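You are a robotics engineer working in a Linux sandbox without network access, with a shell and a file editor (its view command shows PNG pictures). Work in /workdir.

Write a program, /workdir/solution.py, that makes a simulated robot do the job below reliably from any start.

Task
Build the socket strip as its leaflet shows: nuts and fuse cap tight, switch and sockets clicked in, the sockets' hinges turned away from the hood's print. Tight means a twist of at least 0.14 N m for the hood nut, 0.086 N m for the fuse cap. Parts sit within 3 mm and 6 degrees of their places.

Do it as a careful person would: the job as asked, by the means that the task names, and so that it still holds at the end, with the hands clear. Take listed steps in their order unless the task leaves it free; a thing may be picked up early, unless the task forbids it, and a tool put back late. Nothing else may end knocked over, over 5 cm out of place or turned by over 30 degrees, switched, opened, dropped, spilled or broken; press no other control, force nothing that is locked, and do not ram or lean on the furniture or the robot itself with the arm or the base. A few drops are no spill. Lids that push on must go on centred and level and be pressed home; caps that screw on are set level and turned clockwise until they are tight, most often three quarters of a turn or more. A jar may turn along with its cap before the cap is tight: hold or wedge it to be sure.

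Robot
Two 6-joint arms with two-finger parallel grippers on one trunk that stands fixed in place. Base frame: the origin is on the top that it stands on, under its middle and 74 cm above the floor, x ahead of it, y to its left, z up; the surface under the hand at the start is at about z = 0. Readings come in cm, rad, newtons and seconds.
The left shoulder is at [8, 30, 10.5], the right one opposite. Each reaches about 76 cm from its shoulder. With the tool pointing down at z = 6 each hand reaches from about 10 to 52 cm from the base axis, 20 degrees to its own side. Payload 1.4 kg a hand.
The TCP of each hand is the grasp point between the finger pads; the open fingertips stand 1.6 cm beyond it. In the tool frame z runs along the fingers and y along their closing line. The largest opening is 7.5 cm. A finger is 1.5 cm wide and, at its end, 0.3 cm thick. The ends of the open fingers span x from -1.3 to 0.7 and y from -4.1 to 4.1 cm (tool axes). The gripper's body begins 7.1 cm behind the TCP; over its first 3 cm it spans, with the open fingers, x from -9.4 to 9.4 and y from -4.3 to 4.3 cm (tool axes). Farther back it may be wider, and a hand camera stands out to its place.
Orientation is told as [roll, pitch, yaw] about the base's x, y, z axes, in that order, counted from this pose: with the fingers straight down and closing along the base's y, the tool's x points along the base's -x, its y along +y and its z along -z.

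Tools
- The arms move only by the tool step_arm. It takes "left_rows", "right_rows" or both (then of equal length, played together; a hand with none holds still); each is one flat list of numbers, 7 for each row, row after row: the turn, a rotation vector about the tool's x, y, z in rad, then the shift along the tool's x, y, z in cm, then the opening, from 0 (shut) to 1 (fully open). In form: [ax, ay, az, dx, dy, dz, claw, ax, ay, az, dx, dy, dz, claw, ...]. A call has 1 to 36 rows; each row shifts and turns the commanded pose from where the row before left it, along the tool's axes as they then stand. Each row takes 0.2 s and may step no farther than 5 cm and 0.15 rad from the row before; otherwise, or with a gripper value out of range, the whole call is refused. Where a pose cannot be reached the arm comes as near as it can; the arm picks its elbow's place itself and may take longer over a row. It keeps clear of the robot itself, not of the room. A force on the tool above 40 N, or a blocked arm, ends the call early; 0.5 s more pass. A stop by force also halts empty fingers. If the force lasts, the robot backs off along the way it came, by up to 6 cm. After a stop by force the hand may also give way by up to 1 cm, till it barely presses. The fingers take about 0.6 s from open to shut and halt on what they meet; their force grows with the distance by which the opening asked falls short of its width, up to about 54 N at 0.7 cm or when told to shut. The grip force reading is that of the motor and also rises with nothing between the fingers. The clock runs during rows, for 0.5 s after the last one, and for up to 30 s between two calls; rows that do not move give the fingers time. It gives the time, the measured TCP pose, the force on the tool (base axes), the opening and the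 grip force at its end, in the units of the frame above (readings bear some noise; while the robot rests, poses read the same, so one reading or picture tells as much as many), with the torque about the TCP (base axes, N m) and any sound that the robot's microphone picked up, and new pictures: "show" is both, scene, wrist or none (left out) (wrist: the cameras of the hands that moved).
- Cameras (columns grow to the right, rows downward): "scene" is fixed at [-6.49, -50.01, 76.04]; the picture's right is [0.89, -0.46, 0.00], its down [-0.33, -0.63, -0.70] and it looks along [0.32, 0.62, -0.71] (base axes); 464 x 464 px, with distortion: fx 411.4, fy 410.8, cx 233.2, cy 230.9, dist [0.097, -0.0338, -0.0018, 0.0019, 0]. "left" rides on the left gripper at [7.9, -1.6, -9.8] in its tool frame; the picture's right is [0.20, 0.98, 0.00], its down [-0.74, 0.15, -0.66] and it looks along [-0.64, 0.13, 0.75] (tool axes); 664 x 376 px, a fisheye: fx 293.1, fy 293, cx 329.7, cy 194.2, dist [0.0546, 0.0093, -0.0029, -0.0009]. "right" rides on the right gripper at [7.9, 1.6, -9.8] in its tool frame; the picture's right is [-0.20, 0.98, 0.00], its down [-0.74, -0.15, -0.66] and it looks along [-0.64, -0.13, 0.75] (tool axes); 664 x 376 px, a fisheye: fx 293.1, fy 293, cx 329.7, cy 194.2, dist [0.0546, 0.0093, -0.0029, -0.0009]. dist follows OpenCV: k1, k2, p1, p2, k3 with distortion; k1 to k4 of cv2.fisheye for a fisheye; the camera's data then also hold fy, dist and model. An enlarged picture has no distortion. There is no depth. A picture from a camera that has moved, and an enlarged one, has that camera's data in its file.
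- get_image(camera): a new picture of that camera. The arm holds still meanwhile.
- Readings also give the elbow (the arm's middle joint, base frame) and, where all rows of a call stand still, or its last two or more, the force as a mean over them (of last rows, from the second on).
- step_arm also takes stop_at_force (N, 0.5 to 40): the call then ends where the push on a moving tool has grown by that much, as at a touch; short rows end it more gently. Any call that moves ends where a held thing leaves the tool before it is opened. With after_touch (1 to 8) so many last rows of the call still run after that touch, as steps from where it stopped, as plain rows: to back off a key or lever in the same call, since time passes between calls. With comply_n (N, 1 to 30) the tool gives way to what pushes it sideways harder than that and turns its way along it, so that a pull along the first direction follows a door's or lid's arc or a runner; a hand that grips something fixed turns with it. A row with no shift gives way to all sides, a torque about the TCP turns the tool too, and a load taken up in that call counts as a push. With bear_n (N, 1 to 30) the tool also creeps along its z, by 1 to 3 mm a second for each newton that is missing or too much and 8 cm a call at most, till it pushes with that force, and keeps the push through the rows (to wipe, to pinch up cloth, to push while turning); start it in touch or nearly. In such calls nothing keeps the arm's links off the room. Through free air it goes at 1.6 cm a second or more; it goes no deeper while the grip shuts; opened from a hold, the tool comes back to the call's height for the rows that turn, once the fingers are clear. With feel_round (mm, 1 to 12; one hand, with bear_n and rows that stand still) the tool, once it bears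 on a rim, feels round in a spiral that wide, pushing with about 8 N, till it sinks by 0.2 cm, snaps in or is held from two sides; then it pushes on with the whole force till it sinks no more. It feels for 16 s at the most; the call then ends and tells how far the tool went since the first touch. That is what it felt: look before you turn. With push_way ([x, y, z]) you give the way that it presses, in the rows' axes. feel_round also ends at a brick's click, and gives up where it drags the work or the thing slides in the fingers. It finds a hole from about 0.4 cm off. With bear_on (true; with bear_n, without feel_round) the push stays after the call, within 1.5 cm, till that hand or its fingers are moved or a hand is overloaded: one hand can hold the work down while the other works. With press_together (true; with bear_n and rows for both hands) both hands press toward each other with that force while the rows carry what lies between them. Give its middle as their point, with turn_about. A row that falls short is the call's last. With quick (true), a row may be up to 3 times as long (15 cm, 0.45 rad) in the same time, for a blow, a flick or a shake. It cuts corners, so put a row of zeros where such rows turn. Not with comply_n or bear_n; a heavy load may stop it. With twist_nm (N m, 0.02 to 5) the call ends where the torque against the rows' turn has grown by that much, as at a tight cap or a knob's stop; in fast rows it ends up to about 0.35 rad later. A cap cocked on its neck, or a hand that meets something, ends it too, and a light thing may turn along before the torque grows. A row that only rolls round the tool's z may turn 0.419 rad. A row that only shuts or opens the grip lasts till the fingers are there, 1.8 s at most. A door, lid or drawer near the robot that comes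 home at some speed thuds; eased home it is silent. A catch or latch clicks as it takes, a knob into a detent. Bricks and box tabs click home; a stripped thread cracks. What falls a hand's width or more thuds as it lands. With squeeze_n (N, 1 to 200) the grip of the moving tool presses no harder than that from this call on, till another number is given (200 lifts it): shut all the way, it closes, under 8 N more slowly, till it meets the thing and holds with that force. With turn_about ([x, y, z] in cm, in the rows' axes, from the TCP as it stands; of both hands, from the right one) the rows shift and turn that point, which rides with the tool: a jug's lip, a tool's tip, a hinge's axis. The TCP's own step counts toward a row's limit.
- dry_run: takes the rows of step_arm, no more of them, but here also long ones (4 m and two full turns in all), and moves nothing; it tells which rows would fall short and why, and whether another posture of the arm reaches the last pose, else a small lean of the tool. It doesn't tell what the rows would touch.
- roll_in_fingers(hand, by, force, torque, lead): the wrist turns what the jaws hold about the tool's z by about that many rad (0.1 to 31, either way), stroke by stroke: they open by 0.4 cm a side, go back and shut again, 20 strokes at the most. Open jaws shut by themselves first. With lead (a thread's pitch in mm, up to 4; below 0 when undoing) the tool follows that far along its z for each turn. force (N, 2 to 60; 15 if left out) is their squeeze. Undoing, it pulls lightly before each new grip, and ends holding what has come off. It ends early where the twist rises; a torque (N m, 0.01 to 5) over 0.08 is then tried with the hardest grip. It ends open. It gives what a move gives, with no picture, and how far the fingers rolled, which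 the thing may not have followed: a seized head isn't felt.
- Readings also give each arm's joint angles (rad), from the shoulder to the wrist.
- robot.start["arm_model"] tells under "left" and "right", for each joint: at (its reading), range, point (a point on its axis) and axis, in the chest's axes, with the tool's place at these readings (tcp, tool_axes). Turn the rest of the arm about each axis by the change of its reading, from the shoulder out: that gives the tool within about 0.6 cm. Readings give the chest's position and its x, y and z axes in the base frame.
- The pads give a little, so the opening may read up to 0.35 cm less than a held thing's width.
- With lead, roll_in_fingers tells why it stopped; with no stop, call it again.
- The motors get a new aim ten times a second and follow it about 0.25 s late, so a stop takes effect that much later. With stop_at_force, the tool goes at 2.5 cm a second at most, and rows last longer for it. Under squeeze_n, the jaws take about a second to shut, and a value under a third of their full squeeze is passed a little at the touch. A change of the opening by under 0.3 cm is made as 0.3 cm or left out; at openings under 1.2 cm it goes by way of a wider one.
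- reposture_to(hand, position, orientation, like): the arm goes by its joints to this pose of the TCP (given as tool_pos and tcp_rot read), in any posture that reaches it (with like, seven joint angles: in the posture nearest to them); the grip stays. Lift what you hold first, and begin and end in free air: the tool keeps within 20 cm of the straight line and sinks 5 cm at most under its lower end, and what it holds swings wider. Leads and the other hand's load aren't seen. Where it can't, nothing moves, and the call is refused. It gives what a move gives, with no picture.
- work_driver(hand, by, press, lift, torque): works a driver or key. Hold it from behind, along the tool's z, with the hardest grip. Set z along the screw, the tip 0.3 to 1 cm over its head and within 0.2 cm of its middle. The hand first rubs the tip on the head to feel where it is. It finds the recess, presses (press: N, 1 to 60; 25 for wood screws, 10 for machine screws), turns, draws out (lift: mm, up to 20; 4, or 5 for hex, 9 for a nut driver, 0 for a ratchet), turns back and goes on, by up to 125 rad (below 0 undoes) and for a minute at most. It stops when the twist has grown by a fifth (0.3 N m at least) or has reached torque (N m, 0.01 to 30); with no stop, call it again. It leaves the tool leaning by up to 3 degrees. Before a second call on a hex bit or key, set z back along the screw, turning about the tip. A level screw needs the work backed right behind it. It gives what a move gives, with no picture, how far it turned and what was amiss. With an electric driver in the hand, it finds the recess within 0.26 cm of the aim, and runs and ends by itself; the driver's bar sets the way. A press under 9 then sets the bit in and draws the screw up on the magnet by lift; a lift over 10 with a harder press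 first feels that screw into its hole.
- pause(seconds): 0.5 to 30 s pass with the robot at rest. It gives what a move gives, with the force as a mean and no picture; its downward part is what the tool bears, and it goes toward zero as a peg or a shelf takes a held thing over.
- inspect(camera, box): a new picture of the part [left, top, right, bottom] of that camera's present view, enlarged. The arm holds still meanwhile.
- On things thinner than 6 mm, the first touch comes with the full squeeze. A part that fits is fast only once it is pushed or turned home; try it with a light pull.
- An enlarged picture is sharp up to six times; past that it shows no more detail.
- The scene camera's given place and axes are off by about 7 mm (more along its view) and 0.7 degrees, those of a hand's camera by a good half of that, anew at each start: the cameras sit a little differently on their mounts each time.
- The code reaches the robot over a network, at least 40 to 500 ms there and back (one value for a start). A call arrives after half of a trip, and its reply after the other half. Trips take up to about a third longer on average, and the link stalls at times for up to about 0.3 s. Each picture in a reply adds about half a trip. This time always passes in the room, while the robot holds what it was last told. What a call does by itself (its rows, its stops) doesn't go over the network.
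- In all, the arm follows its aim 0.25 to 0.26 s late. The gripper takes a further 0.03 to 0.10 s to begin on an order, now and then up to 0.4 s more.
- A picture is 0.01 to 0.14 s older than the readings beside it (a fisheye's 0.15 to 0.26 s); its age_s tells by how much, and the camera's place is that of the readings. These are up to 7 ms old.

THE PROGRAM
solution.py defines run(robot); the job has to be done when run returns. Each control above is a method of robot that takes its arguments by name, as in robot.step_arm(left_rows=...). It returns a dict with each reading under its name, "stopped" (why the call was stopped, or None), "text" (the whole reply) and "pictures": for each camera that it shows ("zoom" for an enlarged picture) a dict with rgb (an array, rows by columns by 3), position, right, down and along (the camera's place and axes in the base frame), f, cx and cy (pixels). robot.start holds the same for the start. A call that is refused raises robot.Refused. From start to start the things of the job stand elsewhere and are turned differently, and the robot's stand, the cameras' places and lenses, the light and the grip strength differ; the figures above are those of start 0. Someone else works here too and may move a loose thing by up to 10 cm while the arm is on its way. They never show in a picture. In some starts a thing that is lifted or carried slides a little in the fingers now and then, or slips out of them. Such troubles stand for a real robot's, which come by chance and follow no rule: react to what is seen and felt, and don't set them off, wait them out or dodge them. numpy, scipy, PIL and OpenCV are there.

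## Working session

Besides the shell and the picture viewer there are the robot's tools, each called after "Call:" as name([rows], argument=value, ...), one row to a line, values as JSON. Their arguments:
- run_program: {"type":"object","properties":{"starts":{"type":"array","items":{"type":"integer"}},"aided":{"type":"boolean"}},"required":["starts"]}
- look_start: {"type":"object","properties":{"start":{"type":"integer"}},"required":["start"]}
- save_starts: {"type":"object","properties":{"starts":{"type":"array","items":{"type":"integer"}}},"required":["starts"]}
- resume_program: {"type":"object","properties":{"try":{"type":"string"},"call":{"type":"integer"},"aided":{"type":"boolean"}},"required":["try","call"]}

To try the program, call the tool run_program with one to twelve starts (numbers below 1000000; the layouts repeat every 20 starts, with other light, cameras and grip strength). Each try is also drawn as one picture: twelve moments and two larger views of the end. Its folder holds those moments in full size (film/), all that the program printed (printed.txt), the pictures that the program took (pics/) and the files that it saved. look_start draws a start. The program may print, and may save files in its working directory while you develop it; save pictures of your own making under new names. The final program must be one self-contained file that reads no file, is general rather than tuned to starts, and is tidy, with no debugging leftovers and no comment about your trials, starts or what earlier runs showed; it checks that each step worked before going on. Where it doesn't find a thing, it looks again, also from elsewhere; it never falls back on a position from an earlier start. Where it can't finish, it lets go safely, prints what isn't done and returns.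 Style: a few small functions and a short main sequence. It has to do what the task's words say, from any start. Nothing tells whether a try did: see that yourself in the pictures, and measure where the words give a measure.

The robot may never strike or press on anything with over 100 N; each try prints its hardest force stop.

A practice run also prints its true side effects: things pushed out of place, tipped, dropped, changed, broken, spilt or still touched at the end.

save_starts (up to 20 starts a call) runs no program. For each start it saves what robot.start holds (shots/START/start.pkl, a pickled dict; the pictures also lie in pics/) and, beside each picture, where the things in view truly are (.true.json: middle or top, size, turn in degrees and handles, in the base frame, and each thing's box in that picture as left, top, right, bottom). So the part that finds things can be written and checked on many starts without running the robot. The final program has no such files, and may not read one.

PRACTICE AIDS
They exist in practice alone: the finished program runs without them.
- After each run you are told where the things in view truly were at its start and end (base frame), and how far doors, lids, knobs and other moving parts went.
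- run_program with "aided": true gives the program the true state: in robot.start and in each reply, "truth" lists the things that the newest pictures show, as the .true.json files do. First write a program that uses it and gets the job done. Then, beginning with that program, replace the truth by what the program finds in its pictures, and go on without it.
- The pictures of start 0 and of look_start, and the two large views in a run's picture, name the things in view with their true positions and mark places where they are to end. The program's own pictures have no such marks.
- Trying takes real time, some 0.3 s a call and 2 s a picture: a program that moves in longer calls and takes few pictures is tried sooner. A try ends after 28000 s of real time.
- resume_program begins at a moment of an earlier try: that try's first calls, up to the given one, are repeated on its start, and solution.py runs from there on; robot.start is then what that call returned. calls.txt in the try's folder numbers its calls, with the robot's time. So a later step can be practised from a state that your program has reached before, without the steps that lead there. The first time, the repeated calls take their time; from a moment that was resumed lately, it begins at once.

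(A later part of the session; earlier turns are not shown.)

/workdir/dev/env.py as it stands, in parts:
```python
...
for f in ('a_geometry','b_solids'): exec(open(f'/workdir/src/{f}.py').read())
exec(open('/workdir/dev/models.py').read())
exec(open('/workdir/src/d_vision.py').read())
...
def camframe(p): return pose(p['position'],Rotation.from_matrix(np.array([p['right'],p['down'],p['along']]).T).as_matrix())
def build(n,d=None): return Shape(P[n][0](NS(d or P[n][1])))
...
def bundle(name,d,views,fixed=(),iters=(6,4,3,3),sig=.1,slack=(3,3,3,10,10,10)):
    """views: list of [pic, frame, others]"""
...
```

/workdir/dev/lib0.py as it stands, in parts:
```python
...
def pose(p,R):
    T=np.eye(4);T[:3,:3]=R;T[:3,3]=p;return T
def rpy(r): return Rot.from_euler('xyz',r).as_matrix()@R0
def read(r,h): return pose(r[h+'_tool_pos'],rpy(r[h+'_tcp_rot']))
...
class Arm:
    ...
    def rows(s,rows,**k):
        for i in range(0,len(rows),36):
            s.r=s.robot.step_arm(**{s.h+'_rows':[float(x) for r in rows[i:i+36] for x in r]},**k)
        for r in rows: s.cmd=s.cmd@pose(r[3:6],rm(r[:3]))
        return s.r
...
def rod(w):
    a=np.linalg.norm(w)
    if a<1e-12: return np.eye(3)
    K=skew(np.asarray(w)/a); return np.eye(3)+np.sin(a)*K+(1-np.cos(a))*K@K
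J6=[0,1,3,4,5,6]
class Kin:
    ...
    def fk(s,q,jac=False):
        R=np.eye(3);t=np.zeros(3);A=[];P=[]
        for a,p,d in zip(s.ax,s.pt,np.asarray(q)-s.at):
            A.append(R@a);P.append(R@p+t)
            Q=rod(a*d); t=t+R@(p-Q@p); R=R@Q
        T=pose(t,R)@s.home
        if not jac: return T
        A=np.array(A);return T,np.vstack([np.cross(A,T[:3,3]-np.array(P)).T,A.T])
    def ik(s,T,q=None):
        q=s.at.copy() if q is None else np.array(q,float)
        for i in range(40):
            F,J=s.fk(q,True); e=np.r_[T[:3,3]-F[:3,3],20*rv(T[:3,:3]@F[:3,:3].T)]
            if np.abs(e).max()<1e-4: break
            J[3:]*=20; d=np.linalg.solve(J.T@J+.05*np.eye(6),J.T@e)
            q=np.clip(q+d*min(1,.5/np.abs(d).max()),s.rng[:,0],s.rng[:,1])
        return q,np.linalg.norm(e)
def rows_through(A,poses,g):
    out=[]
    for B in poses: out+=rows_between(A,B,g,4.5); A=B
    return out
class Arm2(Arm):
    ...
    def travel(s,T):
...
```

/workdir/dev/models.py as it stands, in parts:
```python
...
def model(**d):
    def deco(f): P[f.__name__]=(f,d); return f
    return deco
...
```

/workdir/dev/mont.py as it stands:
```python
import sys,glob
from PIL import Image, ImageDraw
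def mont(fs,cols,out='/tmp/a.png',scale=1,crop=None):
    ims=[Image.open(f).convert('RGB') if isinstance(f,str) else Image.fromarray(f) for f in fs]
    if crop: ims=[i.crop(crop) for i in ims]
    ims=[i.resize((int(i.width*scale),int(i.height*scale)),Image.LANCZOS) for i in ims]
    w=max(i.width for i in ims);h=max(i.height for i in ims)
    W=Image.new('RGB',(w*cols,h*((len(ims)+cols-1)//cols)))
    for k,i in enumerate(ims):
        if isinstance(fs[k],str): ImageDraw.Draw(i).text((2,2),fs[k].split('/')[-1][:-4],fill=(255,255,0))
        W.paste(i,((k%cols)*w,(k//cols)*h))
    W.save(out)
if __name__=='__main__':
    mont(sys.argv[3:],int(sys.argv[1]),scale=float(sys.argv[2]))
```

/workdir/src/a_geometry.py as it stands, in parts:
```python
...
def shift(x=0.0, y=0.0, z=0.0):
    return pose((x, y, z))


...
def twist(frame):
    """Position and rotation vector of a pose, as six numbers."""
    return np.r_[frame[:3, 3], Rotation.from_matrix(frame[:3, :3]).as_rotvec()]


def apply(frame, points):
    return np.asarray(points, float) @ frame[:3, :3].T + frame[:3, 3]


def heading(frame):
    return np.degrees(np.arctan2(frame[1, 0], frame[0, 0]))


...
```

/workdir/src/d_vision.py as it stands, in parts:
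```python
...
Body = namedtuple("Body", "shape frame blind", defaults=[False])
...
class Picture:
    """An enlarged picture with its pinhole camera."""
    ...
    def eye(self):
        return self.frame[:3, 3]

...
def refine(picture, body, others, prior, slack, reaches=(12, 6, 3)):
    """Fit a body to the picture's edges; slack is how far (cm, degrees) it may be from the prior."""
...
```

View /tmp/a.png

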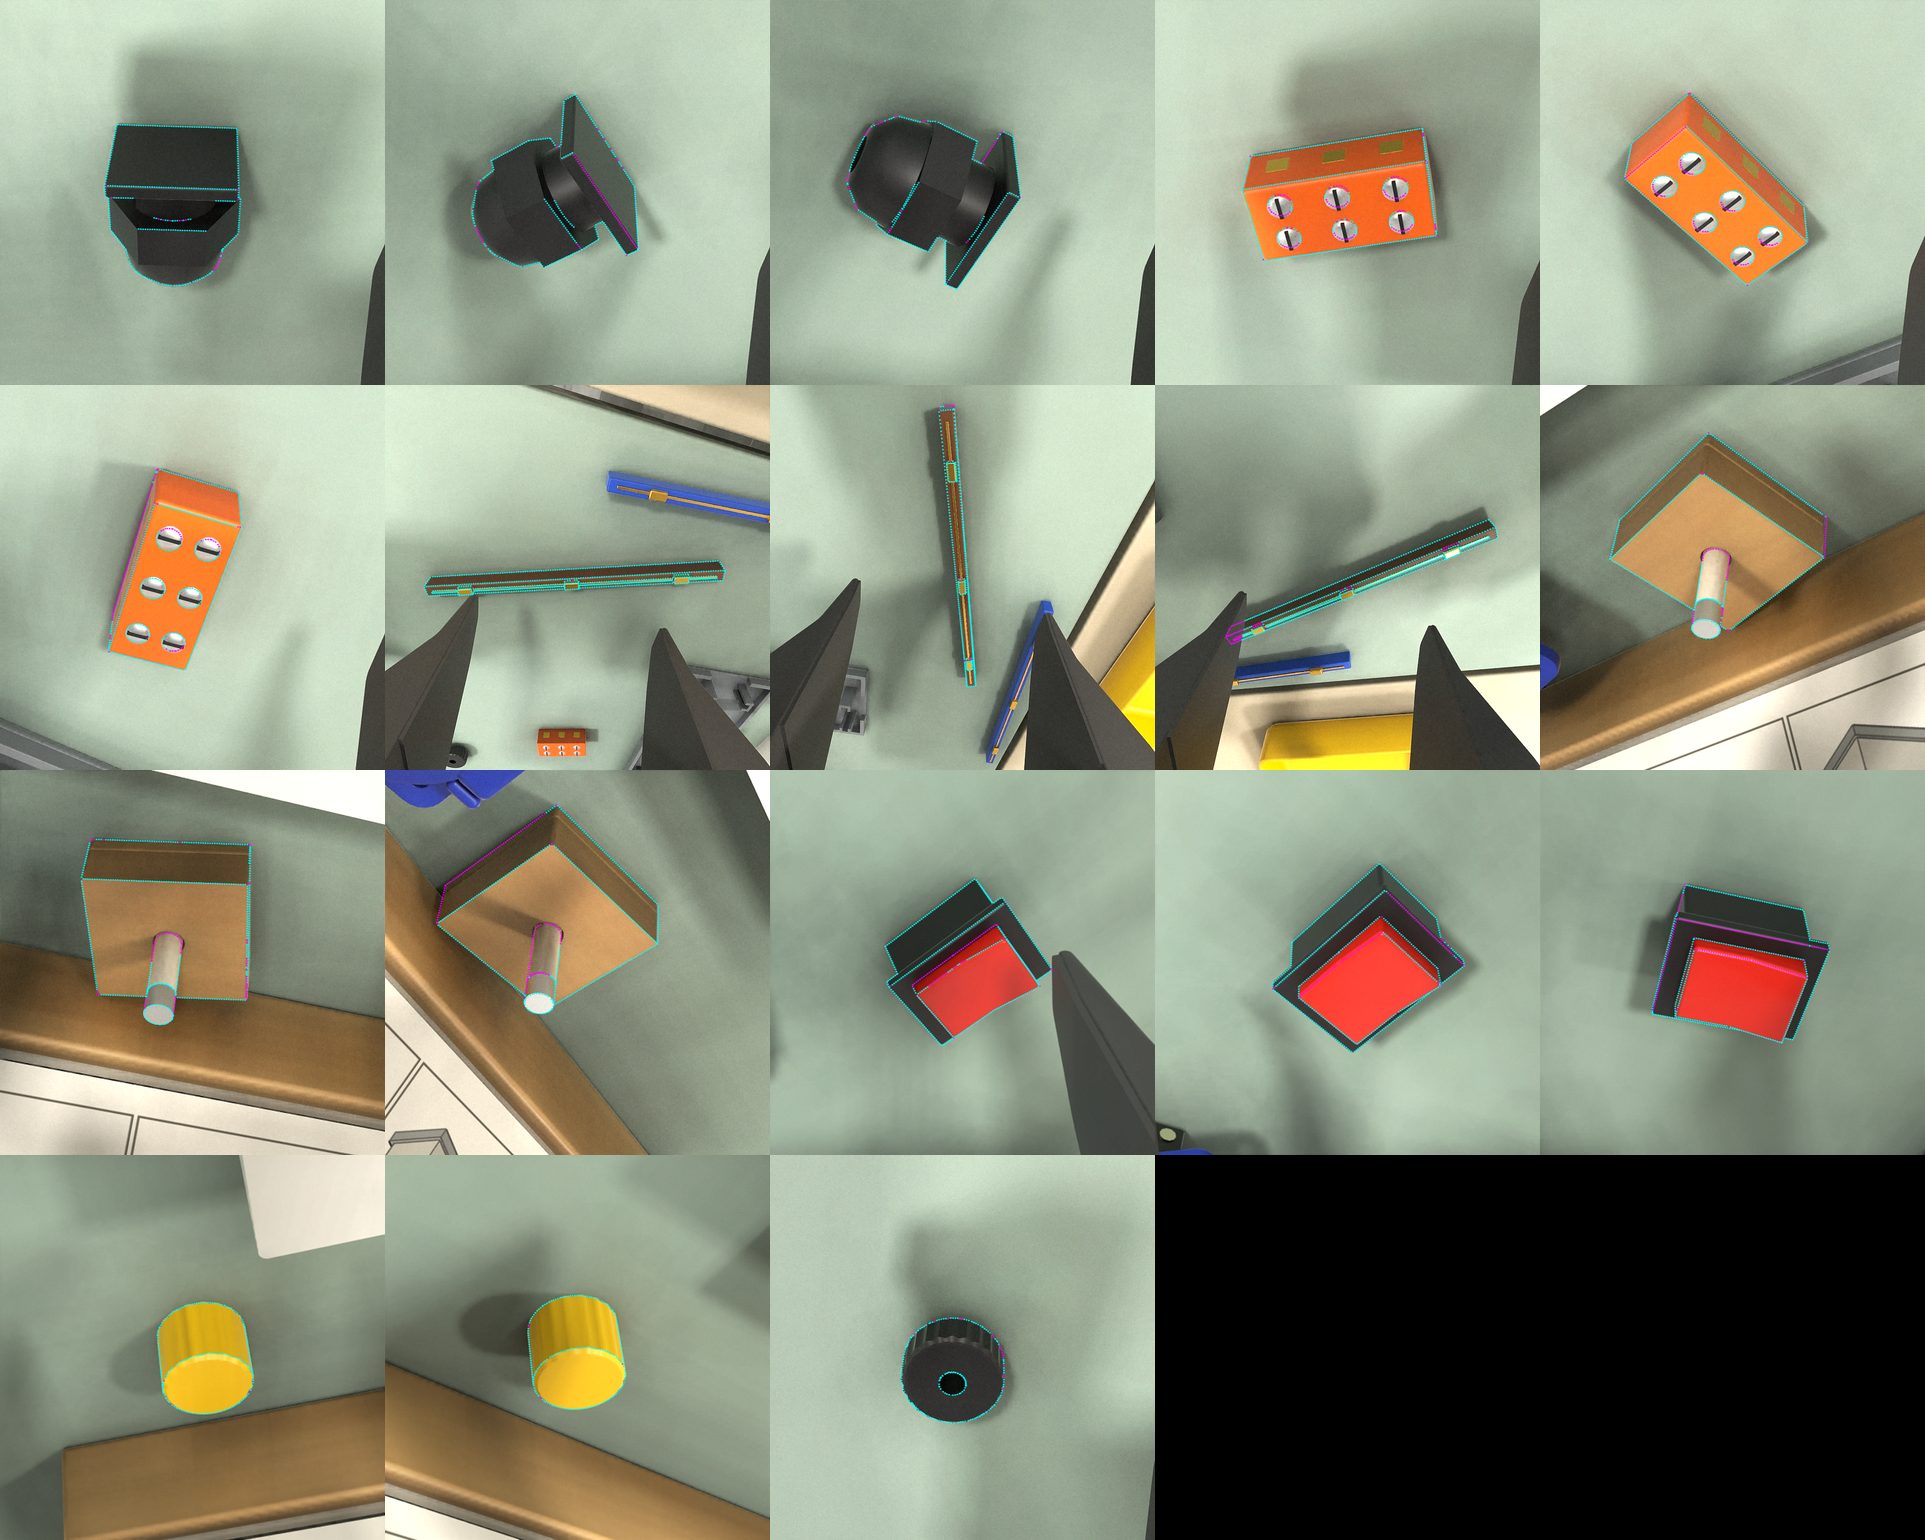

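```bash
cd /workdir; python3 - <<'E'
s=open('dev/models.py').read()
def rep(name,new):
    global s
    b=s.index("def "+name+"(d)"); a=s.rindex("@model(",0,b); s=s[:a]+"@model("+new+")\n"+s[b:]
rep('hood',"L=15.8,W=3.,H=3.8,t=.2,p0=-13.,p1=14.0,pr=.315,tx=-9.4,tr=.75,sx=-6.2,sl=1.04,sw=1.435,h0=-1.4,hp=5.6,hr=1.84,gw=.99,gz=2.2")
rep('gland',"t=.13,W=1.29,H=2.4,cz=1.2,nr=.89,h0=.85,h1=1.75,hr=1.385,dr=1.134,d1=2.37,dr1=1.02,d2=2.75,dr2=.63")
rep('block',"L=.893,W=1.895,H=1.47,sx=.4,sy=1.21,sr=.257,sz=1.49")
rep('bar',"L=7.8,W=.295,H=1.1,cl=.38,cw=.18,ch=1.38,cp=5.6,rl=7.4,rw=.05,rh=1.25")
rep('stand',"W=1.78,H=1.38,r=.31,z=2.97,top=3.6")
rep('switch',"bx=.975,by=1.39,bz=1.78,fx=1.25,fy=1.65,fz=2.0,rx=.895,ry=1.2,z0=2.43,z1=2.42,z2=2.66")
rep('nut',"r=1.07,z0=.17,z1=1.0,rt=.99,H=1.15,h=.28")
rep('socket',"W=2.5,cr=.49,f0=2.2,f1=2.52,br=1.79,b0=.9,lr=2.175,l1=3.47,lr2=1.85,l2=3.6,hx=.79,hy0=2.03,hy1=2.63,hz0=3.14,hz1=3.5,ex0=.89,ex1=1.11,ey0=2.,ey1=2.62,ez=3.44,tx=.81,ty=2.68,tz0=3.15,tz1=3.3,ox=1.9,orr=.2")
open('dev/models.py','w').write(s)
E
cat > dev/armfit.py <<'E'
from scipy.optimize import least_squares
import lib0
def armfit(start,h,obs,terms,show=True,prior=True):
    """obs: (q, Tread, camread, object index, object pose in cam frame, extra)"""
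    K=lib0.Kin(start,h); nobj=max(o[3] for o in obs)+1
    def feats(q):
        T,J=K.fk(q,True)
        return T,J
    def parts(x): return x[:6],x[6:12],x[12:18],x[18:24],x[24:30],x[30:].reshape(-1,3)
    def grav(q):
        # torque of point masses on each joint
        R=np.eye(3);t=np.zeros(3);A=[];Pp=[]
        for a,p,d in zip(K.ax,K.pt,q-K.at):
            A.append(R@a);Pp.append(R@p+t); Q=lib0.rod(a*d); t=t+R@(p-Q@p); R=R@Q
        T=K.fk(q); pts=[(1,(Pp[1]+Pp[2])/2,1.2),(2,(Pp[2]+Pp[3])/2,1.),(3,Pp[4],.45),(4,Pp[5],.4),(5,apply(T,[-3.5,0,-10]),.7)]
        return np.array([sum(np.cross(c-Pp[j],[0,0,-m*.098])@A[j] for i,c,m in pts if i>=j) for j in range(6)])
    G=[grav(o[0]) for o in obs]
    def res(x):
        dq,dc,fl,sc,bl,ob=parts(x); r=[]
        for o,g in zip(obs,G):
            q,Tr,Cr,k,M=o[:5]; q=K.ik(Tr,q)[0] if 0 else q
            d=dq+('flex' in terms)*fl*g+('scale' in terms)*sc*(q-K.at)+('back' in terms)*bl*o[5]
            T=K.fk(q+d)@inv(K.fk(q))@Tr; C=T@inv(Tr)@Cr@pose(dc[:3],dc[3:])
            W=C@M; B=shift(ob[k,0],ob[k,1])@pose(turn=[0,0,ob[k,2]])
            e=twist(inv(T)@B@inv(W)@T); r.append(np.r_[e[:3]*10,e[3:]*200])
        res.r=np.array(r)
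        return np.r_[res.r.ravel(),dq/.1,dc[:3]/.5,dc[3:]/.01,fl/.1,sc/.1,bl/.1]
    x0=np.zeros(30+3*nobj)
    for o in obs: W=o[2]@o[4]; x0[30+3*o[3]:33+3*o[3]]=[W[0,3],W[1,3],np.radians(heading(W))]
    x=least_squares(res,x0,loss='soft_l1').x; res(x)
    print(h,terms,'rms mm',res.r[:,:3].std(0),'deg',np.degrees(res.r[:,3:].std(0)/200))
    if show:
        for n,v in zip(('dq','cam','flex','scale','back','obj'),parts(x)): print('  ',n,np.round(v,4).tolist())
    return res.r
E
cat > /tmp/t3.py <<'E'
exec(open('/workdir/dev/env.py').read()); exec(open('/workdir/dev/armfit.py').read())
DD=pickle.load(open('/workdir/runs/007_start1/log.pkl','rb')); D=DD['log']; K=lib0.Kin(DD['start'],'left')
obs=[]
for k,(n,L) in enumerate((('base',D[:13]),('hood',D[13:20]))):
    sh=build(n)
    for l,F in zip(L,pickle.load(open(f'/tmp/{n}.pkl','rb'))[1]):
        pic=Picture(l['p'],camframe(l['p'])); f=refine(pic,Body(sh,F),[],F,np.array([2,2,2,5,5,5.]))
        q=np.array(l['r']['left_joint angles'])[lib0.J6]
        obs.append((q,lib0.read(l['r'],'left'),pic.frame,k,inv(pic.frame)@f.frame,np.sign(K.ik(l['cmd'],q)[0]-q)))
for t in ([],['flex'],['back'],['flex','back'],['flex','scale','back']): r=armfit(DD['start'],'left',obs,t)
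print(r.round(1))
E
python3 /tmp/t3.py
```

```text
left [] rms mm [0.665 0.687 0.686] deg [0.172 0.218 0.184]
   dq [-0.0, 0.0031, -0.0278, 0.036, -0.0166, 0.025]
   cam [0.4105, -0.2459, -0.5768, -0.0029, 0.0009, -0.0016]
   flex [-0.0, 0.0, 0.0, -0.0, 0.0, 0.0]
   scale [0.0, -0.0, -0.0, 0.0, 0.0, 0.0]
   back [0.0, 0.0, 0.0, -0.0, 0.0, 0.0]
   obj [[33.5375, 14.9066, -1.5515], [42.8796, 10.9011, -1.5849]]
left ['flex'] rms mm [0.476 0.565 0.469] deg [0.167 0.16  0.184]
   dq [0.0, -0.0264, 0.006, 0.027, -0.0169, 0.0297]
   cam [0.4096, -0.2018, -0.5699, -0.0027, 0.0015, -0.001]
   flex [-0.0, 0.0021, -0.0033, 0.0177, 0.0217, -0.005]
   scale [0.0, 0.0, -0.0, 0.0, -0.0, -0.0]
   back [-0.0, -0.0, 0.0, 0.0, 0.0, 0.0]
   obj [[33.3151, 14.9894, -1.5467], [42.6431, 10.9889, -1.5802]]
left ['back'] rms mm [0.43  0.431 0.583] deg [0.179 0.211 0.04 ]
   dq [-0.0, 0.0064, -0.0186, 0.0228, -0.0168, 0.027]
   cam [0.4101, -0.0019, -0.8355, -0.0027, 0.0012, -0.0014]
   flex [-0.0, -0.0, -0.0, 0.0, -0.0, -0.0]
   scale [0.0, 0.0, -0.0, 0.0, 0.0, -0.0]
   back [-0.0027, -0.0, 0.0001, -0.0006, 0.0001, -0.001]
   obj [[33.6285, 14.8934, -1.5484], [42.983, 10.9319, -1.5814]]
left ['flex', 'back'] rms mm [0.277 0.289 0.364] deg [0.157 0.158 0.042]
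   dq [-0.0, -0.0185, 0.015, 0.0188, -0.0169, 0.0298]
   cam [0.4074, -0.0418, -0.7577, -0.0023, 0.0016, -0.0009]
   flex [-0.0, 0.0018, -0.0046, 0.0181, 0.033, -0.0021]
   scale [-0.0, -0.0, 0.0, -0.0, 0.0, 0.0]
   back [-0.0025, -0.0009, -0.0004, -0.0006, -0.0, -0.0012]
   obj [[33.4554, 14.9598, -1.5457], [42.7857, 10.9996, -1.5788]]
left ['flex', 'scale', 'back'] rms mm [0.253 0.269 0.333] deg [0.152 0.153 0.041]
   dq [-0.0, -0.0214, 0.0222, 0.0201, -0.0166, 0.0303]
   cam [0.4065, -0.0871, -0.6772, -0.0039, 0.0011, -0.0013]
   flex [0.0, 0.002, -0.006, 0.0103, 0.0034, -0.002]
   scale [-0.0006, -0.006, -0.0067, -0.0227, -0.0221, -0.0001]
   back [-0.0024, -0.0009, -0.0005, -0.0007, 0.0001, -0.0012]
   obj [[33.4432, 14.9764, -1.5451], [42.7576, 11.0159, -1.578]]
[[-0.1 -0.  -0.1  0.6  0.2 -0.3]
 [-0.4  0.1  0.   0.3 -0.4  0.1]
 [-0.1 -0.2 -0.4  1.  -0.4  0.3]
 [-0.2  0.4 -0.   0.7  1.6 -0.2]
 [ 0.2 -0.1 -0.2 -0.2 -0.2 -0.1]
 [-0.3 -0.2 -0.3 -0.4  0.1 -0. ]
 [-0.1 -0.2  0.4  0.1  0.5  0.1]
 [-0.1  0.4  0.6  0.8  0.2 -0.1]
 [ 0.1 -0.6  0.4 -1.   0.4 -0. ]
 [ 0.1  0.1  0.5 -0.2 -0.2  0.1]
 [-0.2  0.  -0.2 -0.4 -1.  -0. ]
 [ 0.1  0.1  0.1 -0.2  0.5  0.1]
 [ 0.7 -0.5  0.4 -0.3 -0.5 -0.1]
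 [ 0.4  0.1 -0.7 -0.6 -0.5  0. ]
 [ 0.1  0.  -0.   0.8 -0.4 -0.1]
 [ 0.3  0.  -0.4 -0.2  0.2 -0.1]
 [-0.1  0.3  0.1 -0.3 -0.3  0.1]
 [ 0.   0.3  0.2  0.4  0.   0. ]
 [-0.3  0.2 -0.2 -0.3  0.3  0.2]
 [-0.1 -0.3 -0.2  0.1  0.2 -0.1]]
```

```bash
cd /workdir
cat > solution.py <<'E'
import sys; sys.path.insert(0,'/workdir/dev')
from lib0 import *
def run(robot):
    a=Arm2(robot,'left'); log=[]; rng=np.random.default_rng(0); K=a.K
    def qnow(): return K.ik(a.T,np.array(a.r['left_joint angles'])[J6])[0]
    def play(Q,tag,target):
        q0=qnow(); c0=K.ik(a.cmd,q0)[0]
        a.rows(rows_through(a.cmd,[K.fk(q) for q in Q],1.))
        log.append(dict(tag=tag,q0=q0,c0=c0,Q=np.array(Q),q=qnow(),r=a.r,target=target))
    a.travel(pose([33,12,9],rpy([0,0,-1.4]))); qc=qnow()
    D=np.array([.006,.015,.013,.011,.007,.005])
    for i in range(20):
        q=qnow(); t=q+rng.normal(0,.005,6)+.2*(qc-q); play([t+D*np.sign(t-q)]*2,'step',t)
    for i in range(16):
        q=qnow(); t=qc+rng.normal(0,.005,6); s=rng.choice([-1,1],6)
        play([t-s*(D+.015)]*2+[t+s*(D-.015*k/5) for k in (4,3,2,1,0)],'approach',t)
    for i in range(16):
        t=qc+rng.normal(0,.005,6)
        play([t+D*(-1)**k*A for k,A in enumerate(np.linspace(2,.6,14))]+[t],'dither1',t)
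    for i in range(12):
        t=qc+rng.normal(0,.005,6)
        play([t+D*(-1)**k*A for k,A in enumerate(np.linspace(1.8,.6,12)) for _ in (0,1)]+[t],'dither2',t)
    pickle.dump(dict(log=log,start=dict(robot.start)),open('log.pkl','wb'))
E
```

```text
(no output)
```

Call:
run_program(starts=[1])

```text
start 1: the program ran to its end; ended at 198 s after 66 calls; force stops 0; side effects: none; picture: runs/009_start1/film.png
truly, at the start (base frame, cm): strip base middle [33.9, 15.4, 2.9], turned -88.0 degrees; brown bus bar middle [21.5, 36.0, 0.7], turned 18.0 degrees; green bus bar middle [49.4, 41.6, 0.7], turned 160.0 degrees; blue bus bar middle [29.7, 41.6, 0.7], turned -176.0 degrees; terminal block middle [24.0, 21.5, 0.8], turned 105.0 degrees; strip gland middle [21.6, 5.7, 1.2], turned 4.0 degrees; strip hood middle [43.3, 11.5, 1.9], turned -90.0 degrees; cartridge fuse middle [52.4, 21.5, 2.0], turned -77.0 degrees; hood nut middle [10.4, 2.7, 0.6], turned -179.0 degrees; hood nut middle [15.5, 17.1, 0.6], turned 116.0 degrees; snap-in socket middle [41.2, -11.9, 1.8], turned 130.0 degrees; snap-in socket middle [27.1, -16.4, 1.8], turned -16.0 degrees; snap-in socket middle [50.6, 14.0, 1.8], turned 14.0 degrees; rocker switch middle [30.5, -9.0, 1.4], turned 12.0 degrees; fuse cap middle [51.7, -5.8, 0.8], turned -51.0 degrees; rail nut middle [40.3, -30.5, 0.9], turned -90.0 degrees
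truly, at the end (base frame, cm): strip base middle [33.9, 15.4, 2.9], turned -88.0 degrees; brown bus bar middle [21.5, 36.0, 0.7], turned 18.0 degrees; green bus bar middle [49.4, 41.6, 0.7], turned 160.0 degrees; blue bus bar middle [29.7, 41.6, 0.7], turned -176.0 degrees; terminal block middle [24.0, 21.5, 0.8], turned 105.0 degrees; strip gland middle [21.6, 5.7, 1.2], turned 4.0 degrees; strip hood middle [43.3, 11.5, 1.9], turned -90.0 degrees; hood nut middle [10.4, 2.7, 0.6], turned -179.0 degrees; hood nut middle [15.5, 17.1, 0.6], turned 116.0 degrees; snap-in socket middle [41.2, -11.9, 1.8], turned 130.0 degrees; snap-in socket middle [27.1, -16.4, 1.8], turned -16.0 degrees; snap-in socket middle [50.6, 14.0, 1.8], turned 14.0 degrees; rocker switch middle [30.5, -9.0, 1.4], turned 12.0 degrees; fuse cap middle [51.7, -5.8, 0.8], turned -51.0 degrees; rail nut middle [40.3, -30.5, 0.9], turned -90.0 degrees; rail nut middle [40.3, -24.5, 0.9], turned -90.0 degrees
```

```bash
cd /workdir; cat > /tmp/t4.py <<'E'
import sys; sys.path.insert(0,'/workdir/dev')
from lib0 import *
np.set_printoptions(precision=2,suppress=True,linewidth=200)
D=pickle.load(open(sys.argv[1]+'/log.pkl','rb')); K=Kin(D['start'],'left'); L=D['log']
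for tag in dict.fromkeys(l['tag'] for l in L):
    S=[l for l in L if l['tag']==tag]; e=np.array([l['q']-l['target'] for l in S])*1000
    p=np.array([K.fk(l['q'])[:3,3]-K.fk(l['target'])[:3,3] for l in S])*10
    print(tag,'mean',e.mean(0),'sd',e.std(0),'pos',p.mean(0),p.std(0))
    if tag in('step','approach'):
        s=np.array([np.sign(l['Q'][-1]-l['target']) for l in S]); lag=np.array([l['Q'][-1]-l['q'] for l in S])*1000
        for j in range(6): print('  j',j+1,'up',np.sort(lag[s[:,j]>0,j]).round(1),'down',np.sort(lag[s[:,j]<0,j]).round(1))
E=np.array([l['Q'][-1]-l['q'] for l in L]); tau=np.array([K.fk(l['q'],True)[1].T@np.r_[np.array(l['r']['left_ft_force'])/100,l['r']['left_ft_torque']] for l in L])
for j in range(6):
    c=np.polyfit(E[:,j],tau[:,j],1); print('kp',j+1,c,np.std(tau[:,j]-np.polyval(c,E[:,j])).round(3))
E
python3 /tmp/t4.py runs/009_start1
```

```text
step mean [1.05 0.97 0.53 0.48 0.13 0.11] sd [2.27 3.94 5.64 5.67 2.45 1.61] pos [-0.4  -0.09 -0.38] [1.72 1.31 0.92]
  j 1 up [0.2 0.9 2.5 3.4 3.9 4.1 4.4 4.5 5.2 6.1] down [-8.1 -7.7 -7.1 -6.5 -6.4 -5.5 -4.5 -4.2 -4.  -2.2]
  j 2 up [ 7.6  8.   9.3 10.2 10.5 10.6 11.2] down [-19.3 -16.1 -15.9 -15.4 -15.2 -14.7 -13.  -12.7 -12.1 -11.  -11.  -10.6  -9.9]
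  j 3 up [ 4.1  4.6  5.4  7.1  7.9  7.9  9.1 10.1 10.2 10.4] down [-13.7 -12.2 -10.9 -10.1  -8.6  -8.2  -8.2  -7.8  -7.8   0.3]
  j 4 up [1.4 2.  2.3 5.6 5.6 6.2 6.7 7.1 8. ] down [-10.9  -9.7  -9.2  -9.2  -8.9  -7.4  -7.3  -5.1  -3.9  -2.9  -1.9]
  j 5 up [2.3 2.7 3.3 3.7 5.2 5.5 6.8 6.8 9. ] down [-7.8 -7.2 -7.  -6.7 -5.6 -5.4 -5.3 -5.2 -5.1 -4.6 -2. ]
  j 6 up [1.5 3.  4.2 4.2 4.5 4.5 5.  5.3 5.4 5.4 5.6 5.9 6.2 6.8] down [-8.  -5.9 -5.8 -5.6 -3.2 -1.3]
approach mean [ 2.34  2.16  6.29 -0.67  0.98  0.69] sd [2.08 2.96 6.05 5.45 2.31 3.28] pos [-1.57  0.46 -1.99] [1.2  1.13 1.73]
  j 1 up [1.  1.4 2.1 3.  3.  3.1 3.5 4.  4.6 4.7 4.9] down [-10.6 -10.3  -7.2  -6.2  -2.5]
  j 2 up [ 7.4  8.9  9.2  9.7 10.9 13.7 13.9] down [-19.1 -16.3 -16.2 -16.2 -15.2 -14.8 -14.8 -14.7 -11. ]
  j 3 up [-5.2 -2.4 -0.6  1.6  2.   4.8  6.4  6.7  8.5 10.1] down [-17.2 -14.9 -13.6 -13.2 -12.2  -9.5]
  j 4 up [ 4.8  5.5  5.6  6.9  7.4  8.8  9.3 11.5 12.3] down [-13.1 -10.1  -6.1  -5.1  -4.8  -1.9   1.7]
  j 5 up [ 4.3  5.1  5.2  5.5  5.6  5.7  6.3  7.1  7.6  8.3 10.5] down [-12.1 -11.9  -9.9  -6.7  -4.3]
  j 6 up [ 1.9  4.3  6.   7.2  8.   9.5 10. ] down [-11.7  -9.5  -8.4  -8.1  -7.9  -7.5  -7.   -5.3  -2.7]
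dither1 mean [ 1.38  1.75  7.72 -3.44  0.82  0.4 ] sd [1.34 2.48 3.99 2.06 1.4  2.16] pos [-1.19  0.53 -2.28] [0.85 0.48 0.66]
dither2 mean [ 1.92  1.04  8.62 -3.7   0.69  0.54] sd [2.   2.14 3.18 2.86 1.76 2.91] pos [-1.42  0.47 -2.27] [0.5  0.73 0.67]
kp 1 [-24.8   -0.02] 0.195
kp 2 [0.77 0.04] 0.406
kp 3 [-78.75  -0.4 ] 0.708
kp 4 [-6.85 -0.06] 0.637
kp 5 [0.36 0.  ] 0.116
kp 6 [-7.1  -0.01] 0.086
```

```bash
cd /workdir && ls -la . src dev runs
```

```text
.:
total 40
drwxr-xr-x  8 agent agent 4096 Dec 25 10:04 .
drwxr-xr-x 22 root  root  4096 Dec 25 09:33 ..
drwxr-xr-x  3 agent agent 4096 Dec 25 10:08 dev
drwxr-xr-x  2 agent agent 4096 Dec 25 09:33 pics
drwxr-xr-x 11 agent agent 4096 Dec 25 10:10 runs
drwxr-xr-x 22 agent agent 4096 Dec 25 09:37 shots
-rw-r--r--  1 agent agent 1225 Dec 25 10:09 solution.py
drwxr-xr-x  2 agent agent 4096 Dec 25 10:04 src
drwxr-xr-x  3 agent agent 4096 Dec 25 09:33 start0

dev:
total 44
drwxr-xr-x 3 agent agent 4096 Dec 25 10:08 .
drwxr-xr-x 8 agent agent 4096 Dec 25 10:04 ..
drwxr-xr-x 2 agent agent 4096 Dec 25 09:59 __pycache__
-rw-r--r-- 1 agent agent 1874 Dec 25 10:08 armfit.py
-rw-r--r-- 1 agent agent 2467 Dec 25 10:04 env.py
-rw-r--r-- 1 agent agent 5033 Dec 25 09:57 lib0.py
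-rw-r--r-- 1 agent agent 5234 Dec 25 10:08 models.py
-rw-r--r-- 1 agent agent  741 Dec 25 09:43 mont.py
-rw-r--r-- 1 agent agent 1130 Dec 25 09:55 rect.py

runs:
total 44
drwxr-xr-x 11 agent agent 4096 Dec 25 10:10 .
drwxr-xr-x  8 agent agent 4096 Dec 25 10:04 ..
drwxr-xr-x  3 agent agent 4096 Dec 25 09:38 002_start1
drwxr-xr-x  4 agent agent 4096 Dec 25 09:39 003_start1
drwxr-xr-x  4 agent agent 4096 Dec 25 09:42 004_start1
drwxr-xr-x  4 agent agent 4096 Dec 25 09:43 005_start2
drwxr-xr-x  4 agent agent 4096 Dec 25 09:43 005_start9
drwxr-xr-x  4 agent agent 4096 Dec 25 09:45 006_start1
drwxr-xr-x  4 agent agent 4096 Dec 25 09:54 007_start1
drwxr-xr-x  4 agent agent 4096 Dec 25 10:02 008_start1
drwxr-xr-x  4 agent agent 4096 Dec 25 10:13 009_start1

src:
total 24
drwxr-xr-x 2 agent agent 4096 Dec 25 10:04 .
drwxr-xr-x 8 agent agent 4096 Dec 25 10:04 ..
-rw-r--r-- 1 agent agent 1170 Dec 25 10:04 a_geometry.py
-rw-r--r-- 1 agent agent 3893 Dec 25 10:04 b_solids.py
-rw-r--r-- 1 agent agent 8098 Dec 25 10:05 d_vision.py
```

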